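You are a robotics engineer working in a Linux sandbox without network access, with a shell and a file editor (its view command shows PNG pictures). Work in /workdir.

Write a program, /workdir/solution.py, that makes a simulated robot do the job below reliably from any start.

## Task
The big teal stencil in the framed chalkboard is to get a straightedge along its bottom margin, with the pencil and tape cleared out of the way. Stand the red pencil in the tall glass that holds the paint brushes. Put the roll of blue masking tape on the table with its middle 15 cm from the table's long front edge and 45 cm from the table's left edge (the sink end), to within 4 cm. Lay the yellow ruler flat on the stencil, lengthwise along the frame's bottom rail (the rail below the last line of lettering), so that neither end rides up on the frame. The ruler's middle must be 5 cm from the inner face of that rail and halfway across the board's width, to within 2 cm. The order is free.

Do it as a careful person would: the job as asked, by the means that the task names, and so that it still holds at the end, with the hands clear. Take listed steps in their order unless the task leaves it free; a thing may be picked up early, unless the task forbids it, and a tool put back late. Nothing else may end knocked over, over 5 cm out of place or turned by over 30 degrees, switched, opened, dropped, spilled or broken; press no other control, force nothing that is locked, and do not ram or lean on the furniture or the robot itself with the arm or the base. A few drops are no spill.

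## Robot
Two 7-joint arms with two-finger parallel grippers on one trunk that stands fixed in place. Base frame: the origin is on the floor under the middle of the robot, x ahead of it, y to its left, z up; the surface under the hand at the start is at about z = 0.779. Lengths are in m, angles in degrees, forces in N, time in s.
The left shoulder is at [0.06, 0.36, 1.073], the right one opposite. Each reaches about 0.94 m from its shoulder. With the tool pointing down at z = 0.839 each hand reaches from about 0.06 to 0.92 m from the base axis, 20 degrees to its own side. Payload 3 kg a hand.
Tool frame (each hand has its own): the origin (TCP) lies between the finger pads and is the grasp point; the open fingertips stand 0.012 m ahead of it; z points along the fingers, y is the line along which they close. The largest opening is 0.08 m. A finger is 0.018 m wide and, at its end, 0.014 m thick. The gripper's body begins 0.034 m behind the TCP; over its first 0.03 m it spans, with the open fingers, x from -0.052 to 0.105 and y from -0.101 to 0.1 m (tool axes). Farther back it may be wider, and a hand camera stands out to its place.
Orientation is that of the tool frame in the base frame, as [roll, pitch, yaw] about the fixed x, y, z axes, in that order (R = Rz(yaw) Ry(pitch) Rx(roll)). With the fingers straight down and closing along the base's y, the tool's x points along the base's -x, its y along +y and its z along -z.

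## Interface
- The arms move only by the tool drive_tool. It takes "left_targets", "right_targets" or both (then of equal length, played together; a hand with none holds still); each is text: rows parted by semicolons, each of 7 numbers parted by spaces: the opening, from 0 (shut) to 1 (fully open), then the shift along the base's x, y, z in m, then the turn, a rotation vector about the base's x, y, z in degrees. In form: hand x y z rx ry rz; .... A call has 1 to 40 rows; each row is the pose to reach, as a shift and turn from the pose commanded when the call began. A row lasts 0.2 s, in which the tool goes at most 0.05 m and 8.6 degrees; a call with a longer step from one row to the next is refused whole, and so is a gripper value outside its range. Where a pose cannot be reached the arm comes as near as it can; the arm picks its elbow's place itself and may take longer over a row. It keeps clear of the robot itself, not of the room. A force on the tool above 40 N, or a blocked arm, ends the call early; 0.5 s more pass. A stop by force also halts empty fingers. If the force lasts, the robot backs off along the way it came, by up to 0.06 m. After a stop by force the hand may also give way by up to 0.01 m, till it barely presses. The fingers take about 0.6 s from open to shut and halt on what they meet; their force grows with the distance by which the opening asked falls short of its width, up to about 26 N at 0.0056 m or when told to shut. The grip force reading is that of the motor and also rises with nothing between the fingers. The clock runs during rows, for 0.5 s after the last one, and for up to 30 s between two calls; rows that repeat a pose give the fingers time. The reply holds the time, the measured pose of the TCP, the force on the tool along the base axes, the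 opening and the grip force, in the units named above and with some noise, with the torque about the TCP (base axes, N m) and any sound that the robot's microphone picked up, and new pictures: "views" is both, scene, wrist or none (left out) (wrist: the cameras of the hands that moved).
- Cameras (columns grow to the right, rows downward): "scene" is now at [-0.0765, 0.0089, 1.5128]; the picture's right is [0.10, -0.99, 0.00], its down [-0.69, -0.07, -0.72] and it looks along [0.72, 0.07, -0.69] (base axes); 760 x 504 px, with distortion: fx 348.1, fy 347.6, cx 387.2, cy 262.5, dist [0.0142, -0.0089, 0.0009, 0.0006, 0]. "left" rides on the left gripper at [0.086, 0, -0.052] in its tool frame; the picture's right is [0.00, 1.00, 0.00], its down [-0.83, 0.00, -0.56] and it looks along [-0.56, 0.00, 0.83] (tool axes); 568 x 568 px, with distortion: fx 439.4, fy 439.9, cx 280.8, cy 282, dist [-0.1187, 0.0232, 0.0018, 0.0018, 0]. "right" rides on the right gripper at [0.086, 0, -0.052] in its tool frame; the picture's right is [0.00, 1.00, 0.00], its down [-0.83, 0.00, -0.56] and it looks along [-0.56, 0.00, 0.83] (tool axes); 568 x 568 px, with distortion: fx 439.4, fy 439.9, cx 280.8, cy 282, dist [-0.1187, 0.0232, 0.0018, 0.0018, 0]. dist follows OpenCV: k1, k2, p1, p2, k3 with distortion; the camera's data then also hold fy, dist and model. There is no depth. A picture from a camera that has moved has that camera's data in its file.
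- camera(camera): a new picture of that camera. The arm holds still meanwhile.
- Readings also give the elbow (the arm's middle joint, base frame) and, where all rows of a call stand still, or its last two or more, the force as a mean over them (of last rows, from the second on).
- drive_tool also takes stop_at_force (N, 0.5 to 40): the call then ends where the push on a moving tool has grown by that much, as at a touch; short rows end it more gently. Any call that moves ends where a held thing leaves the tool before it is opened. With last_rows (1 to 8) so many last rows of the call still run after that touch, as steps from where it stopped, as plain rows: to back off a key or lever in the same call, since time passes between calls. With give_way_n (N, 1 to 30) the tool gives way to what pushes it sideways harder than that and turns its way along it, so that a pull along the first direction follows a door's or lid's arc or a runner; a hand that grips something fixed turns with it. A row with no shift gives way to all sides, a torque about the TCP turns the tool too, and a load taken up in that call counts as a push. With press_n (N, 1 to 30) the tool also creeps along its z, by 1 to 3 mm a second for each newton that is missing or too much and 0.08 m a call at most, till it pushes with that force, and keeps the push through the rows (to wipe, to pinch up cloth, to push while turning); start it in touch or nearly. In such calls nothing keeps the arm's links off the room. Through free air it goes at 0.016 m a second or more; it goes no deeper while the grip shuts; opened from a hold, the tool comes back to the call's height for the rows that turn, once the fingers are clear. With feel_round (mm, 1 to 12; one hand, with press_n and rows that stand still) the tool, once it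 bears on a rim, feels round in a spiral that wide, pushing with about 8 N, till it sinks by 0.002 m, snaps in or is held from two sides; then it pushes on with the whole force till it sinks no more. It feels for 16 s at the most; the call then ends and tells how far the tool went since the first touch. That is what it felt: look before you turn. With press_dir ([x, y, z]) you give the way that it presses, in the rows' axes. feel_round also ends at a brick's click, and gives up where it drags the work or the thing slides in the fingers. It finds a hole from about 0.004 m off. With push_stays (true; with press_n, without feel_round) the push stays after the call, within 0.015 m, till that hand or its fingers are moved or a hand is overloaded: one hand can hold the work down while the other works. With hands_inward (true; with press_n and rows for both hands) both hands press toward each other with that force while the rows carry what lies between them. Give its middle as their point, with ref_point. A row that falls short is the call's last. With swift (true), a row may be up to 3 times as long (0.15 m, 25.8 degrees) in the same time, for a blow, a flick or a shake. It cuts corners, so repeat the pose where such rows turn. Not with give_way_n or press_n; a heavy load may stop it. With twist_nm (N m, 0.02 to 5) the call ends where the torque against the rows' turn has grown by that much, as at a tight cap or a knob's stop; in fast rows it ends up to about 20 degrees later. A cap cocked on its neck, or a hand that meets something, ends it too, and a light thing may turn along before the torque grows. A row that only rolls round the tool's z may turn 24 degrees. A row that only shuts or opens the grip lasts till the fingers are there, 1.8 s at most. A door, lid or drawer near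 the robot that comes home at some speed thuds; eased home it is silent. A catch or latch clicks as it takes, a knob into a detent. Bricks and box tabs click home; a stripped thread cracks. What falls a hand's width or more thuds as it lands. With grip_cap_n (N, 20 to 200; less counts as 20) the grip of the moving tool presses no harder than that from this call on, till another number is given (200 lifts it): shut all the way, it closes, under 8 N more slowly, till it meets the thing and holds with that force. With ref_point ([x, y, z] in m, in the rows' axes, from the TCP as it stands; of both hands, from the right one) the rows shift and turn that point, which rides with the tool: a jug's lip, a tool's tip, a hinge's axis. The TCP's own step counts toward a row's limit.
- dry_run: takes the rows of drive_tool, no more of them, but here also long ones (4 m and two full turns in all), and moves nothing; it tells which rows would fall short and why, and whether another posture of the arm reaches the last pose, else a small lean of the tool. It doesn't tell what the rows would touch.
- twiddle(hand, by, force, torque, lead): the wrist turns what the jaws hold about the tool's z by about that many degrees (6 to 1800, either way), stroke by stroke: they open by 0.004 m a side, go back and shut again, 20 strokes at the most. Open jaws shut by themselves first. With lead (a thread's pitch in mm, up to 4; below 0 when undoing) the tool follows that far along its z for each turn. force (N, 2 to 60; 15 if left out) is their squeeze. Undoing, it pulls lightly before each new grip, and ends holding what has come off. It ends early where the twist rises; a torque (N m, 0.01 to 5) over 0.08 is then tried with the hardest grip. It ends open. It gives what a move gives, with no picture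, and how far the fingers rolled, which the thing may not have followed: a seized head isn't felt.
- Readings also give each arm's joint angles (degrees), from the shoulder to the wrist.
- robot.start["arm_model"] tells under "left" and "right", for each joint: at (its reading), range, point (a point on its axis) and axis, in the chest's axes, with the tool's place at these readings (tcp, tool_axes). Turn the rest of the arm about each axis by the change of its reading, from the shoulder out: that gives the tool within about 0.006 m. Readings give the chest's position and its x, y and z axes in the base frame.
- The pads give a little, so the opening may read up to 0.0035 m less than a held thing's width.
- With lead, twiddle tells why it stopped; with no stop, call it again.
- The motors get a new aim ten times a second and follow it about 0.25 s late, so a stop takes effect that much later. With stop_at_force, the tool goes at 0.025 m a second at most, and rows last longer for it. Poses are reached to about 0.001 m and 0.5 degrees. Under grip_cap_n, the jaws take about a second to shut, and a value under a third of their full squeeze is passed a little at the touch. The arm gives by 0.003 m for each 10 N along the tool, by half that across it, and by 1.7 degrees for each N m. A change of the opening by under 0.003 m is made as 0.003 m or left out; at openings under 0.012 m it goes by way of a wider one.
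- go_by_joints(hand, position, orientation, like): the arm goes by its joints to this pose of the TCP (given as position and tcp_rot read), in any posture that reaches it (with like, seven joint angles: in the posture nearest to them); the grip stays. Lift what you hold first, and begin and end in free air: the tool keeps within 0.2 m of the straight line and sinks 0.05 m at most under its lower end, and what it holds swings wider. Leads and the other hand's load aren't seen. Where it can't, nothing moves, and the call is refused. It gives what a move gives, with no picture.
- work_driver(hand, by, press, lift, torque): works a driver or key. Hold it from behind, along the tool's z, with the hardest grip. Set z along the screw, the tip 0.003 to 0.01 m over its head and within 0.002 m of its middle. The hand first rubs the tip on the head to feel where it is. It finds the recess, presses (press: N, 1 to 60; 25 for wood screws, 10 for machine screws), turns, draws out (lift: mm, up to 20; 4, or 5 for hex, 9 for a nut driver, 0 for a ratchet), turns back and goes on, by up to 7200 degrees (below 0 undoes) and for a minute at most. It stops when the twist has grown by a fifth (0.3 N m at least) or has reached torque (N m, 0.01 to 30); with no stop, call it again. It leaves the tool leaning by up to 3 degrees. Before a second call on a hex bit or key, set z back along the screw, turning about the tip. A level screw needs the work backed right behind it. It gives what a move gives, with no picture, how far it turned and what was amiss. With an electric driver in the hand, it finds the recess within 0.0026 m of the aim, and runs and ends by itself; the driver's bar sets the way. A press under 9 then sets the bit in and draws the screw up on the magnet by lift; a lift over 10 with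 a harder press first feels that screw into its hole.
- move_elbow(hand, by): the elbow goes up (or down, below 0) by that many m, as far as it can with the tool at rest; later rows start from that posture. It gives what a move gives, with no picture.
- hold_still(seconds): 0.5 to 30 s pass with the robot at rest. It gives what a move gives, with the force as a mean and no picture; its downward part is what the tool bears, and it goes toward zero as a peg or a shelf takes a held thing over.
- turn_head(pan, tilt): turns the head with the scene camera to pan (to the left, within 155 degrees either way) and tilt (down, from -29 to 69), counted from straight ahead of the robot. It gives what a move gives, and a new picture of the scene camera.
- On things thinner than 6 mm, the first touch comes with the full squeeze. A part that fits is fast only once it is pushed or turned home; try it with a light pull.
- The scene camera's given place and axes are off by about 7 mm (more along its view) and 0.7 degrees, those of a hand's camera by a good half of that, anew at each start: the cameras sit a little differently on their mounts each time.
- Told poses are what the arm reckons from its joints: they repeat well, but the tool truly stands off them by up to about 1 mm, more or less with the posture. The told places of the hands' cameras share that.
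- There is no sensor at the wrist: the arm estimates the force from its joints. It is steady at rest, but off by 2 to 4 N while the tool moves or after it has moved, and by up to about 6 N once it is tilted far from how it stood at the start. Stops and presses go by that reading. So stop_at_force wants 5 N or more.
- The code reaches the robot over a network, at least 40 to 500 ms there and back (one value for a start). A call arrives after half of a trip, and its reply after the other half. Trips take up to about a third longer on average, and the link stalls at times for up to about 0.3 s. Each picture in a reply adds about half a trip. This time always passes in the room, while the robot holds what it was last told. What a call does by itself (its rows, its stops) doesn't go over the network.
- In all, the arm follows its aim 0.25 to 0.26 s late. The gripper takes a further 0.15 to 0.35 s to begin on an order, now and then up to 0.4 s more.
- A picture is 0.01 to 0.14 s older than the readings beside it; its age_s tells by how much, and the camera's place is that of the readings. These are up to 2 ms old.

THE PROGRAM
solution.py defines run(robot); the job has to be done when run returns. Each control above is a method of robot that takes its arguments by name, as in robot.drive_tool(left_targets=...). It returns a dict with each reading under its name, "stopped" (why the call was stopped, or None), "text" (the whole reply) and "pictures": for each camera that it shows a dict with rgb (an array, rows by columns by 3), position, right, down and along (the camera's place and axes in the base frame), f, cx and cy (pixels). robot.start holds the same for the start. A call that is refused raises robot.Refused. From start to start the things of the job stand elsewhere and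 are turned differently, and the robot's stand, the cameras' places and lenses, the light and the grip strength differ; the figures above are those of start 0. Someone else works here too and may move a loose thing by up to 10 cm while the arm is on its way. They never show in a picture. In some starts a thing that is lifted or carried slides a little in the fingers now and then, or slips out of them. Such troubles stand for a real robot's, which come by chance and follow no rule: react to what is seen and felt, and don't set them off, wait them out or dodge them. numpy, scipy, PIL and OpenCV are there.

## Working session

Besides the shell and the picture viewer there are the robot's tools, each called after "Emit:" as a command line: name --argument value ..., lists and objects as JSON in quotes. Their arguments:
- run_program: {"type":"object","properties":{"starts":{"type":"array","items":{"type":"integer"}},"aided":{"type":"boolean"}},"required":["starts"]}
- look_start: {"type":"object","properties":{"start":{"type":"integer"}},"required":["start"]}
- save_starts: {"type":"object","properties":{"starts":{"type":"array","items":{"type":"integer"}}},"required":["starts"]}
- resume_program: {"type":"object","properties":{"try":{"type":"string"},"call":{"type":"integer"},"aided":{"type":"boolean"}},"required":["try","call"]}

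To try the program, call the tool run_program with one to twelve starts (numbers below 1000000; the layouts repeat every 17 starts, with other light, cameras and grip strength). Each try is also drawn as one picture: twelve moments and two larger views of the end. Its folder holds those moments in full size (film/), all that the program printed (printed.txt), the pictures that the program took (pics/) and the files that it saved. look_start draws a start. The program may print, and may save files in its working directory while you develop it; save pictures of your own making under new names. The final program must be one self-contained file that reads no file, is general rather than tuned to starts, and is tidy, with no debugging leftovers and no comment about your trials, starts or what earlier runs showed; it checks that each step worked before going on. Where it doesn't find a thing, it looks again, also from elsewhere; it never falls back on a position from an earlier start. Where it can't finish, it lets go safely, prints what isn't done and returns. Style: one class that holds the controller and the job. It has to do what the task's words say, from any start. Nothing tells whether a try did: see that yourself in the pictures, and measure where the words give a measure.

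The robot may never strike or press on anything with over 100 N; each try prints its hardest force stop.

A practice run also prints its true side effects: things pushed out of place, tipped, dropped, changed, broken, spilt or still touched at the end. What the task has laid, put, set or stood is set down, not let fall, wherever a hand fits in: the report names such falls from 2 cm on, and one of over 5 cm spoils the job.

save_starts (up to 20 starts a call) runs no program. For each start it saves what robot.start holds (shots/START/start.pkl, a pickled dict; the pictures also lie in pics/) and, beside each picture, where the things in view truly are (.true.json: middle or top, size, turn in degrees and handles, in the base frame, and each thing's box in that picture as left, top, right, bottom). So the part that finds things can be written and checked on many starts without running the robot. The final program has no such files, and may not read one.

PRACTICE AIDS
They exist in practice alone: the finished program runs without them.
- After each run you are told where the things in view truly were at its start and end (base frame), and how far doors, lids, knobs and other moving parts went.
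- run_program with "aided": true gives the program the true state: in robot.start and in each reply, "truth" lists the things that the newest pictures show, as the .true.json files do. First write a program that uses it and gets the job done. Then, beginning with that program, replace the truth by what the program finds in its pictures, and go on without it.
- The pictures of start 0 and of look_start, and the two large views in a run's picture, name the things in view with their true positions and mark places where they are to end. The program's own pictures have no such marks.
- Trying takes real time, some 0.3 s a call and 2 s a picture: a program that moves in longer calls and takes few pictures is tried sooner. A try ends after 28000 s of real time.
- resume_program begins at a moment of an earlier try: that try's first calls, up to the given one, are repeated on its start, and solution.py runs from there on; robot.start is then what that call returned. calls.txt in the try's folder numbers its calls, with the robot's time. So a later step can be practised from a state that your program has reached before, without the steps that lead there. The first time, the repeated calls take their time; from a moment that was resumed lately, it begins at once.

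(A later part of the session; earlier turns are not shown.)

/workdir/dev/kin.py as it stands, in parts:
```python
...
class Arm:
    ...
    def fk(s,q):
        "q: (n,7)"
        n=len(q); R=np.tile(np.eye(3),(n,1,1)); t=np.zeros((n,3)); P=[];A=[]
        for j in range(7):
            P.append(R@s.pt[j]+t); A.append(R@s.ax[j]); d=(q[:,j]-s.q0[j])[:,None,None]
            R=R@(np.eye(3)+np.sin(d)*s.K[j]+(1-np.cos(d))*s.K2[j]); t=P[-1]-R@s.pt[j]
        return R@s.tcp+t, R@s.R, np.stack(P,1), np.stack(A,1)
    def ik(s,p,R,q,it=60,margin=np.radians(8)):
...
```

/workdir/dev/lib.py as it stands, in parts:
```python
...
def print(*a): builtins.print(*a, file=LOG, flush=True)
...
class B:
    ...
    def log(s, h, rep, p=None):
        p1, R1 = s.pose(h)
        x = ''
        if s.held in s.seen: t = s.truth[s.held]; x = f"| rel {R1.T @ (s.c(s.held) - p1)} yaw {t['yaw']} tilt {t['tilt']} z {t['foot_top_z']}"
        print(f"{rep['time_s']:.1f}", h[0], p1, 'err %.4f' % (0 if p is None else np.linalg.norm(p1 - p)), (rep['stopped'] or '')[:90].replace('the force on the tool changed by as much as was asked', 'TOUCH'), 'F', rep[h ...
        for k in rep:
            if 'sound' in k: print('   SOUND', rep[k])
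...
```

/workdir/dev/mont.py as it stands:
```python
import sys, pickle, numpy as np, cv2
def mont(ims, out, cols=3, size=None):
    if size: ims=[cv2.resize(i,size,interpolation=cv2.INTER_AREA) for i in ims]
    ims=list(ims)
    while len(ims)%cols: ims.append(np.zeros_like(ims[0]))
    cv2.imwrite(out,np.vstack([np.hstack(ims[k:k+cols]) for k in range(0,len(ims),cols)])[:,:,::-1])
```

Emit:
resume_program --try "005_start5" --call 102 --aided true

```text
start 5: the program ran to its end; ended at 142 s after 8 calls; force stops 0; side effects: none; picture: runs/007_start5/film.png
truly, at the start (base frame, m): pencil middle [0.631, -0.12, 0.792], turned -70.0 degrees; tall glass middle [0.247, -0.082, 0.854], turned -120.0 degrees; masking tape middle [0.65, 0.07, 0.801], turned -90.0 degrees; ruler middle [0.469, 0.145, 0.78], turned -85.0 degrees; screen transfer middle [0.703, -0.05, 0.789], its own corners [[0.556, 0.178, 0.789], [0.556, -0.279, 0.789], [0.85, -0.279, 0.789], [0.85, 0.178, 0.789]], 99% lying open; art brush middle [0.267, -0.09, 0.905], turned -22.0 degrees; art brush middle [0.266, -0.078, 0.903], turned -26.0 degrees; art brush middle [0.254, -0.102, 0.905], turned -71.0 degrees; art brush middle [0.242, -0.103, 0.905], turned -102.0 degrees
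truly, at the end (base frame, m): pencil middle [0.252, -0.073, 0.875], turned 176.0 degrees; tall glass middle [0.247, -0.082, 0.854], turned -120.0 degrees; masking tape middle [0.359, 0.299, 0.791], turned -90.0 degrees; ruler middle [0.605, -0.051, 0.79], turned -90.0 degrees; screen transfer middle [0.701, -0.05, 0.789], its own corners [[0.554, 0.178, 0.789], [0.554, -0.279, 0.789], [0.848, -0.279, 0.789], [0.848, 0.178, 0.789]], 100% lying open; hardboard panel middle [0.743, -0.114, 0.781], turned -90.0 degrees; craft mat middle [0.771, -0.113, 0.779], turned -90.0 degrees; framed chalkboard middle [0.868, -0.051, 0.803], turned -90.0 degrees; red paste jar middle [0.614, -0.354, 0.802], turned 5.0 degrees; yellow paste jar middle [0.688, -0.348, 0.802], turned 5.0 degrees; art brush middle [0.256, -0.092, 0.9], turned -73.0 degrees; art brush middle [0.239, -0.069, 0.9], turned 92.0 degrees; white paste jar middle [0.761, -0.37, 0.802], turned 5.0 degrees; art brush middle [0.242, -0.097, 0.9], turned -153.0 degrees; art brush middle [0.231, -0.081, 0.9], turned 141.0 degrees; red paste lid middle [0.583, -0.432, 0.788], turned -90.0 degrees
```

```bash
cd /workdir; cut -c1-230 runs/007_start5/log.txt
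```

```text
130.3 l [ 0.6064 -0.0504  0.8033] err 0.0002  F [-1.0, 1.3, -0.1] w 0.0327 34.7 [ 26  45  12  94 -12  42 -46] | rel [-0.0006 -0.0004  0.0113] yaw -90.0 tilt 0 z [0.79, 0.794]
131.8 l [ 0.6065 -0.0504  0.8032] err 0.0000  F [-1.1, 1.5, 0.3] w 0.038 0.0 [ 26  45  12  94 -12  42 -46] | rel [-0.0006 -0.0005  0.0132] yaw -90.0 tilt 0 z [0.789, 0.792]
133.3 l [ 0.6065 -0.0504  0.8032] err 0.0000  F [-1.0, 1.4, 0.4] w 0.0419 0.1 [ 26  45  12  94 -12  42 -46] | rel [-0.0006 -0.0005  0.0132] yaw -90.0 tilt 0 z [0.789, 0.792]
134.6 l [ 0.6065 -0.0504  0.8032] err 0.0000  F [-1.2, 1.4, 0.3] w 0.0459 0.0 [ 26  45  12  94 -12  42 -46] | rel [-0.0006 -0.0005  0.0132] yaw -90.0 tilt 0 z [0.789, 0.792]
136.1 l [ 0.6065 -0.0503  0.8032] err 0.0000  F [-1.0, 1.5, 0.4] w 0.0498 0.0 [ 26  45  12  94 -12  42 -46] | rel [-0.0007 -0.0005  0.0132] yaw -90.0 tilt 0 z [0.789, 0.792]
137.6 l [ 0.6068 -0.0503  0.8033] err 0.0000  F [-1.0, 2.0, 0.3] w 0.0535 0.1 [ 26  45  12  94 -12  42 -46] | rel [-0.0007 -0.0008  0.0133] yaw -90.0 tilt 0 z [0.789, 0.792]
138.9 l [ 0.6069 -0.0502  0.8036] err 0.0000  F [0.7, 1.1, 0.6] w 0.0571 0.0 [ 26  45  12  94 -12  42 -46] | rel [-0.0008 -0.0019  0.0136] yaw -90.0 tilt 0 z [0.789, 0.792]
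141.6 l [ 0.6061 -0.0496  0.8991] err 0.0013  F [-1.1, 2.2, 1.3] w 0.0578 0.1 [ 25  35  14  95 -10  51 -47] | rel [-0.0014 -0.0011  0.1091] yaw -90.0 tilt 0 z [0.789, 0.792]
```

```bash
cd /workdir; for s in 2 5 7 9 10; do echo "== $s"; grep "| rel" runs/005_start$s/log.txt | sed -e 's/^\([0-9.]*\) \([lr]\).* w \([0-9.]*\) \([0-9.]*\) .*| rel \(\[[^]]*\]\) yaw \([-0-9.]*\) tilt \([0-9]*\).*/\1\2 w\3 \5 \7/' -e 's/0\.0/./g' -e 's/  */ /g' | tr '\n' ';'; echo; done; python3 - <<'E'
import sys; sys.path.insert(0,'dev')
from mont import *
L=[];M=[]
for s in (1,2,5,7,9,10):
    S=pickle.load(open(f'runs/005_start{s}/shots.pkl','rb'))
    L.append(S['level2s']['rgb']); M.append(S['glasstop']['rgb'][150:420,150:420])
mont(L[1:],'dev/a.png',3,(530,352)); mont(M,'dev/b.png',6)
E
```

```text
== 2
2.l w.189 [.002 .46 .032] 0;24.0l w.187 [.004 .459 .029] 0;25.9l w.187 [-0. .462 .029] 0;28.4l w.189 [.001 .461 .027] 0;30.4l w.447 [.003 .464 .036] 0;59.5r w.065 [-.682 .001 .088] 13;62.4r w.065 [-.682 .002 .096] 13;68.3r w.065 [-.683 -.001 .095] 13;70.9r w.065 [-.685 -.001 .091] 24;74.1r w.065 [-.68 -.001 .092] 90;77.0r w.065 [-.68 -0. .091] 90;79.3r w.065 [-.687 0. .087] 90;84.4r w.065 [-.681 .001 .093] 90;88.5r w.065 [-.683 -.003 .092] 90;91.1r w.065 [-.681 -.001 .09 ] 90;94.2r w.197 [-.69 -.031 .245] 79;96.2r w.197 [-.722 -.03 .746] 79;131.9l w.328 [-.004 -.002 .108] 0;135.9l w.328 [-.005 -.006 .108] 0;137.9l w.328 [ .003 -0. .108] 0;140.3l w.328 [-.002 -.006 .111] 0;141.6l w.441 [-.023 -.025 .121] 0;
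== 5
18.8l w.188 [-.001 .469 .036] 0;22.4l w.188 [-.003 .469 .039] 0;24.1l w.188 [.004 .469 .036] 0;26.4l w.188 [-.002 .462 .029] 0;28.3l w.449 [.007 .462 .039] 0;56.2r w.066 [-.684 .001 .099] 13;58.9r w.066 [-.678 0. .097] 13;65.7r w.066 [-.681 .002 .098] 13;68.4r w.066 [-.68 -.008 .092] 24;71.5r w.066 [-.68 -0. .088] 90;74.0r w.066 [-.685 .002 .089] 90;75.8r w.066 [-.675 .002 .095] 90;80.3r w.066 [-.688 .005 .093] 90;84.2r w.066 [-.683 .001 .094] 90;86.6r w.066 [-.682 .002 .092] 90;89.1r w.198 [-.702 -.105 -.054] 98;90.8r w.198 [-.635 -.092 .262] 121;122.6l w.327 [-.005 .001 .116] 0;125.2l w.327 [-.008 .001 .112] 1;127.0l w.327 [-.013 -.007 .117] 0;129.4l w.327 [-.006 -.002 .113] 0;130.4l w.347 [-.022 -.003 .12 ] 0;
== 7
18.0l w.189 [-.001 .463 .054] 0;21.5l w.189 [.001 .469 .048] 0;22.9l w.189 [-.004 .462 .046] 0;25.0l w.189 [-.004 .472 .044] 0;26.8l w.448 [-.003 .474 .053] 0;52.1r w.067 [-.698 -0. .094] 13;54.6r w.067 [-.698 -0. .096] 13;59.0r w.067 [-.694 -.003 .102] 14;62.6r w.067 [-.699 -.003 .118] 27;65.7r w.067 [-.7 .005 .155] 95;67.5r w.067 [-.702 .004 .164] 95;69.2r w.067 [-.696 -.003 .16 ] 95;73.4r w.067 [-.695 .001 .155] 95;77.1r w.067 [-.699 0. .164] 95;79.3r w.067 [-.697 .005 .151] 95;81.4r w.198 [-.707 -.032 .064] 100;83.0r w.198 [-.734 -.023 .558] 100;123.1l w. [-.012 .067 .744] 0;125.5l w. [-.094 -0.2171 .916] 0;127.2l w. [-.094 -0.2179 .307] 0;129.5l w. [-.095 -0.2175 .218] 0;130.7l w.33 [-.09 -0.2174 .223] 0;
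== 9
19.9l w.188 [.001 .468 .035] 0;23.4l w.188 [.004 .47 .032] 0;24.9l w.188 [-.001 .465 .034] 0;27.2l w.188 [.002 .471 .027] 0;29.0l w.448 [.002 .471 .038] 0;55.6r w.068 [-.686 -.006 .094] 13;58.1r w.068 [-.686 -.004 .098] 13;62.4r w.068 [-.687 -.007 .105] 16;65.2r w.068 [-.688 .002 .109] 26;68.3r w.068 [-.688 .003 .123] 92;70.2r w.068 [-.685 -.004 .122] 92;72.0r w.068 [-.683 .002 .12 ] 92;76.3r w.068 [-.684 -.003 .127] 92;8.r w.068 [-.691 .004 .124] 92;82.4r w.068 [-.684 -.002 .126] 92;84.8r w.198 [-.694 .038 .029] 98;86.6r w.198 [-.723 .05 .539] 99;117.5l w.329 [-0. .001 .115] 0;119.7l w.329 [-.001 -.001 .105] 0;121.4l w.329 [.001 .003 .113] 0;123.5l w.329 [.002 .008 .109] 0;125.3l w.458 [-.018 .025 .117] 0;
== 10
21.8l w.189 [-0. .475 .041] 0;25.5l w.189 [-.007 .472 .04 ] 0;27.2l w.189 [.001 .472 .036] 0;29.4l w.189 [.002 .472 .036] 0;31.4l w.447 [.002 .472 .046] 0;58.9r w.069 [-.68 -.001 .093] 13;61.6r w.069 [-.687 -.006 .087] 13;68.9r w.069 [-.677 -.009 .087] 13;72.6r w.069 [-.672 -.001 .094] 23;75.8r w.069 [-.673 -.003 .094] 90;77.9r w.069 [-.667 .001 .091] 90;79.9r w.069 [-.673 -.003 .098] 90;84.7r w.069 [-.667 -.002 .101] 90;88.6r w.069 [-.664 -.006 .093] 90;91.4r w.069 [-.671 .002 .091] 90;94.0r w.199 [-.692 -.094 .266] 78;95.9r w.199 [-.724 -.091 .771] 78;129.6l w.33 [-.006 .008 .109] 0;132.2l w.33 [-.001 .004 .11 ] 1;134.0l w.33 [-.003 .002 .106] 1;136.4l w.33 [-.006 .005 .107] 0;138.1l w.46 [-.015 .029 .117] 0;
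```

View /workdir/dev/a.png

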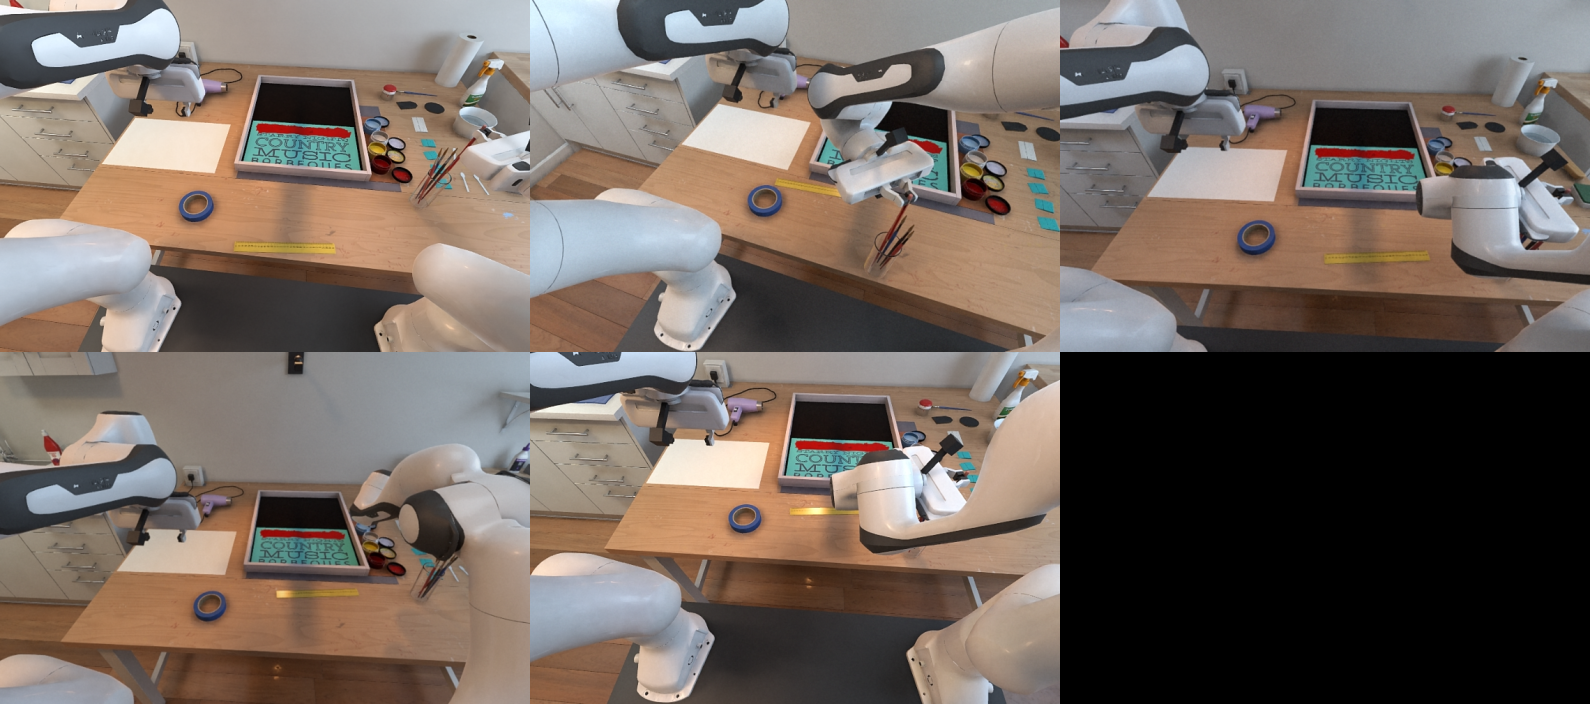

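View /workdir/dev/b.png

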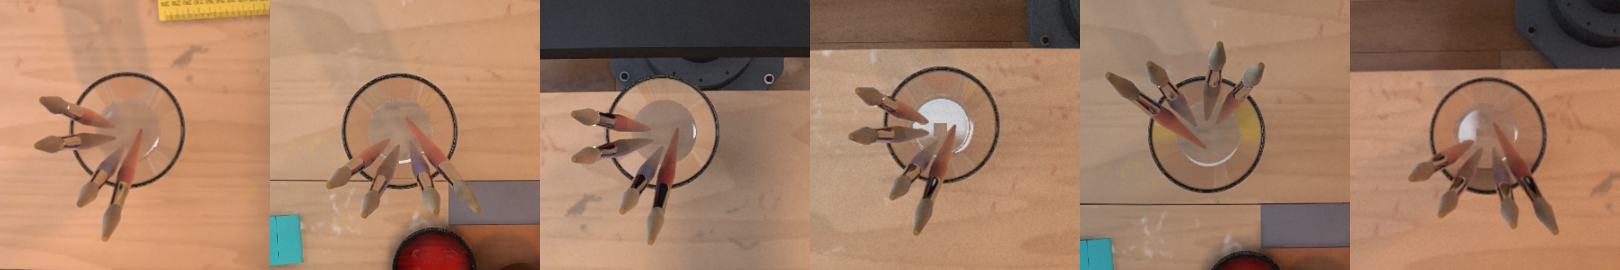

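```bash
cd /workdir; python3 - <<'E'
import sys; sys.path.insert(0,'dev')
from mont import *
L=[]
for s in (2,5,7,9,10):
    S=pickle.load(open(f'runs/005_start{s}/shots.pkl','rb'))
    for k in ('pencilheld','level2'):
        L.append(cv2.resize(S[k]['rgb'][360:568,255:315],None,fx=2.6,fy=2.6,interpolation=cv2.INTER_CUBIC))
mont(L,'dev/a.png',10)
E
```

```text
(no output)
```

View /workdir/dev/a.png

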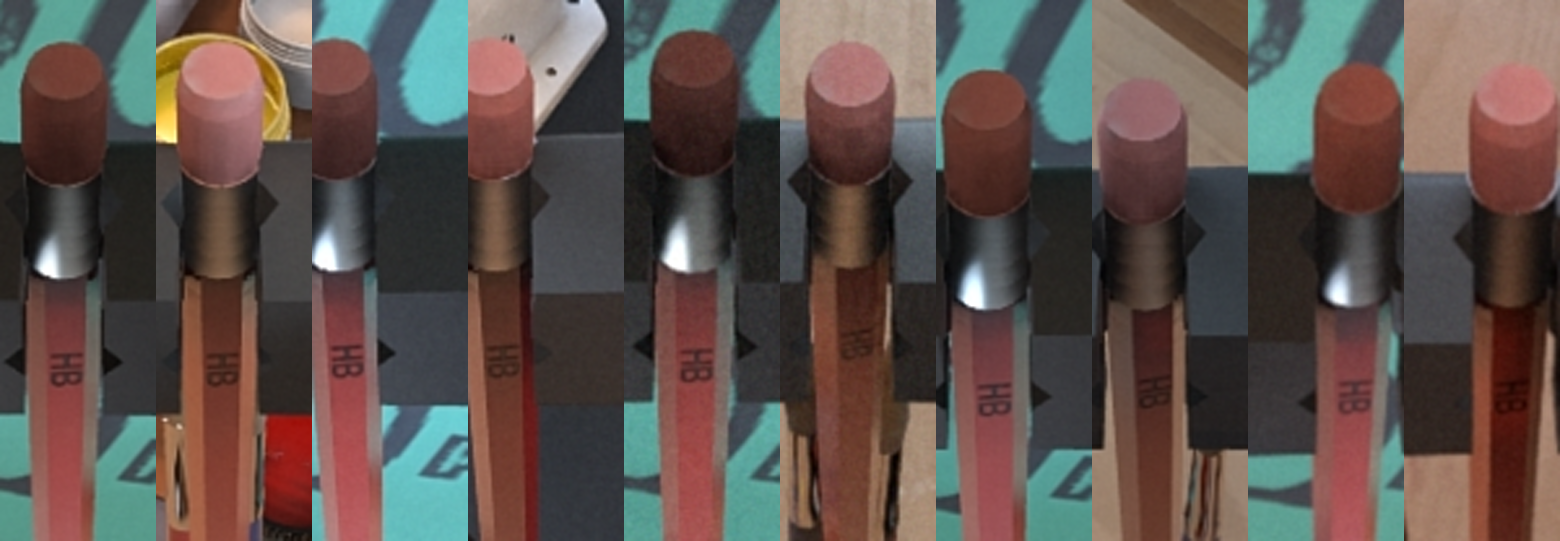

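```bash
cd /workdir; cat > dev/elb.py <<'E'
import sys; sys.path.insert(0,'dev')
from kin import *; import pickle, re
np.set_printoptions(precision=3,suppress=True,linewidth=200)
st=pickle.load(open('shots/0/start.pkl','rb')); A=Arm(st,'right')
for s in (1,2,5,7,9,10):
    Q=[]
    for l in open(f'runs/005_start{s}/log.txt'):
        m=re.match(r'([\d.]+) r \[([^\]]*)\].* w [\d.]+ [\d.]+ \[([^\]]*)\]',l)
        if m: Q.append((np.array(m[2].split(),float),np.radians(np.array(m[3].split(),float))))
    out=[]
    for (p0,q0),(p1,q1) in zip(Q,Q[1:]):
        x,R,P,_=A.fk(np.array([q0,q1]))
        if abs(R[1][2,2])>0.2 or np.linalg.norm(x[1]-x[0])<0.04: continue
        rv=Rot.from_matrix(R[1]@R[0].T).as_rotvec(); q=q0[None]
        for t in np.linspace(0,1,16)[1:]:
            q,e=A.ik(x[0]+t*(x[1]-x[0]),Rot.from_rotvec(rv*t).as_matrix()@R[0],q,4,0)
        el=A.fk(q)[2][0,3]
        out.append(f'z {p1[2]:.2f} q {np.round(np.degrees(q1)).astype(int)} pred-err {np.round(np.degrees(q[0]-q1)).astype(int)} elbow {P[1,3]} err {np.linalg.norm(el-P[1,3]):.3f} wrist {P[1,4]}')
    print(s); print('\n'.join(out[:5]))
E
python3 dev/elb.py
```

```text
1
z 1.22 q [ 39   0  33 118 -58 134 -48] pred-err [0 0 0 0 0 0 0] elbow [ 0.086 -0.282  1.389] err 0.000 wrist [0.202 0.078 1.282]
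z 1.13 q [ 39   8  33 122 -53 130 -35] pred-err [0 0 0 0 0 0 0] elbow [ 0.119 -0.254  1.376] err 0.000 wrist [0.217 0.083 1.201]
z 1.11 q [ 33  -4  28 138 -57 117 -38] pred-err [0 0 0 0 0 0 0] elbow [ 0.082 -0.3    1.393] err 0.000 wrist [ 0.249 -0.013  1.183]
z 1.03 q [ 33   8  27 138 -56 114 -26] pred-err [0 0 0 0 0 0 0] elbow [ 0.138 -0.265  1.376] err 0.000 wrist [ 0.268 -0.008  1.108]
z 0.96 q [ 34  19  26 136 -56 112 -17] pred-err [0 0 0 0 0 0 0] elbow [ 0.183 -0.233  1.348] err 0.000 wrist [0.274 0.    1.045]
2
z 1.22 q [-30 -64 -25 169  76  60  72] pred-err [ 9 -5 -6  1 -5 -9  3] elbow [-0.175 -0.265  1.279] err 0.055 wrist [ 0.127 -0.514  1.246]
z 1.13 q [-68 -47   2 174  90  92  53] pred-err [ 40  -9 -35   0 -14 -31   3] elbow [-0.003 -0.197  1.349] err 0.189 wrist [ 0.135 -0.526  1.184]
z 1.11 q [-25 -38 -13 169 107  62  41] pred-err [-32  -1  31   1   6  18   6] elbow [-0.067 -0.322  1.372] err 0.118 wrist [ 0.228 -0.497  1.179]
z 1.03 q [-24 -21 -18 170 110  72  26] pred-err [0 0 0 0 0 0 0] elbow [ 0.013 -0.367  1.396] err 0.001 wrist [ 0.234 -0.515  1.107]
z 0.96 q [-23  -3 -20 167 112  83  14] pred-err [0 0 0 0 0 0 0] elbow [ 0.105 -0.41   1.393] err 0.000 wrist [ 0.244 -0.531  1.046]
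5
z 1.22 q [ 45  35   3  64  27 169  28] pred-err [ 0  0 -1  0  0  0  0] elbow [ 0.233 -0.181  1.285] err 0.001 wrist [0.499 0.107 1.306]
z 1.13 q [ 34  39  19  75  17 156  28] pred-err [ 10  -1 -13  -1   0   2  -8] elbow [ 0.26  -0.193  1.269] err 0.025 wrist [0.503 0.108 1.201]
z 1.11 q [ 27  21  25 106  14 143  20] pred-err [ 4 -1 -4  0  0  0 -1] elbow [ 0.207 -0.246  1.341] err 0.007 wrist [0.419 0.048 1.189]
z 1.03 q [ 28  28  24 108  10 134  18] pred-err [0 0 0 0 0 0 0] elbow [ 0.234 -0.23   1.317] err 0.001 wrist [0.421 0.05  1.114]
z 0.96 q [ 29  36  23 108   8 127  18] pred-err [0 0 0 0 0 0 0] elbow [ 0.261 -0.212  1.284] err 0.001 wrist [0.421 0.051 1.04 ]
7
z 1.22 q [ 34 -34  16 152 -60 123 -56] pred-err [ 1  0 -1  0  0  0  0] elbow [-0.044 -0.403  1.379] err 0.003 wrist [ 0.223 -0.139  1.266]
z 1.13 q [ 33 -25  17 157 -54 116 -41] pred-err [0 0 0 0 0 0 0] elbow [-0.005 -0.374  1.393] err 0.001 wrist [ 0.237 -0.138  1.193]
z 1.11 q [ 28 -35   5 169 -68 108 -43] pred-err [-1  0  1  0  0 -1  0] elbow [-0.044 -0.407  1.379] err 0.005 wrist [ 0.244 -0.239  1.171]
z 1.03 q [ 26 -19   5 169 -66 102 -28] pred-err [ 1  0 -1  0  0  0  0] elbow [ 0.034 -0.365  1.399] err 0.001 wrist [ 0.265 -0.237  1.107]
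z 0.96 q [ 25  -2   5 166 -66  97 -14] pred-err [0 0 0 0 0 0 0] elbow [ 0.122 -0.324  1.392] err 0.000 wrist [ 0.282 -0.232  1.045]
9
z 1.22 q [ 22  45 -18  58 -64 139 -73] pred-err [0 0 0 0 0 0 0] elbow [ 0.328 -0.279  1.241] err 0.001 wrist [ 0.716 -0.217  1.245]
z 1.13 q [ 20  47 -16  64 -56 135 -61] pred-err [0 0 0 0 0 0 0] elbow [ 0.336 -0.284  1.231] err 0.001 wrist [ 0.722 -0.234  1.179]
z 1.11 q [ 18  32 -16  91 -54 125 -50] pred-err [0 0 0 0 0 0 0] elbow [ 0.29  -0.309  1.299] err 0.000 wrist [ 0.66  -0.301  1.167]
z 1.03 q [ 16  38 -15  92 -49 120 -43] pred-err [0 0 0 0 0 0 0] elbow [ 0.314 -0.31   1.273] err 0.000 wrist [ 0.665 -0.313  1.097]
z 0.96 q [ 15  45 -14  91 -46 117 -39] pred-err [0 0 0 0 0 0 0] elbow [ 0.336 -0.307  1.24 ] err 0.000 wrist [ 0.667 -0.315  1.029]
10
z 1.22 q [ 43 -15  20 134 -56 129 -50] pred-err [ 2  0 -1  0  0  0  0] elbow [ 0.036 -0.344  1.398] err 0.002 wrist [ 0.219 -0.018  1.279]
z 1.13 q [ 42  -7  21 139 -51 124 -37] pred-err [ 1  0 -1  0  0  0  0] elbow [ 0.069 -0.313  1.396] err 0.000 wrist [ 0.231 -0.015  1.198]
z 1.11 q [ 39 -17  12 153 -59 113 -38] pred-err [-2  0  2  0  0  0  0] elbow [ 0.038 -0.356  1.399] err 0.003 wrist [ 0.254 -0.114  1.178]
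z 1.03 q [ 38  -4  12 153 -56 108 -26] pred-err [0 0 0 0 0 0 0] elbow [ 0.096 -0.311  1.394] err 0.000 wrist [ 0.271 -0.108  1.107]
z 0.96 q [ 37   8  11 151 -56 103 -16] pred-err [0 0 0 0 0 0 0] elbow [ 0.15  -0.273  1.375] err 0.000 wrist [ 0.288 -0.107  1.046]
```

```bash
cd /workdir; python3 - <<'E'
import sys; sys.path.insert(0,'dev')
from mont import *
R={s:pickle.load(open(f'runs/005_start{s}/shots.pkl','rb')) for s in (1,2,5,7,9,10)}
L=[R[s][k]['rgb'] for k in ('corner','board','tapenear0','rulernear0') for s in R]
mont(L,'dev/a.png',6,(270,270))
E
```

```text
(no output)
```

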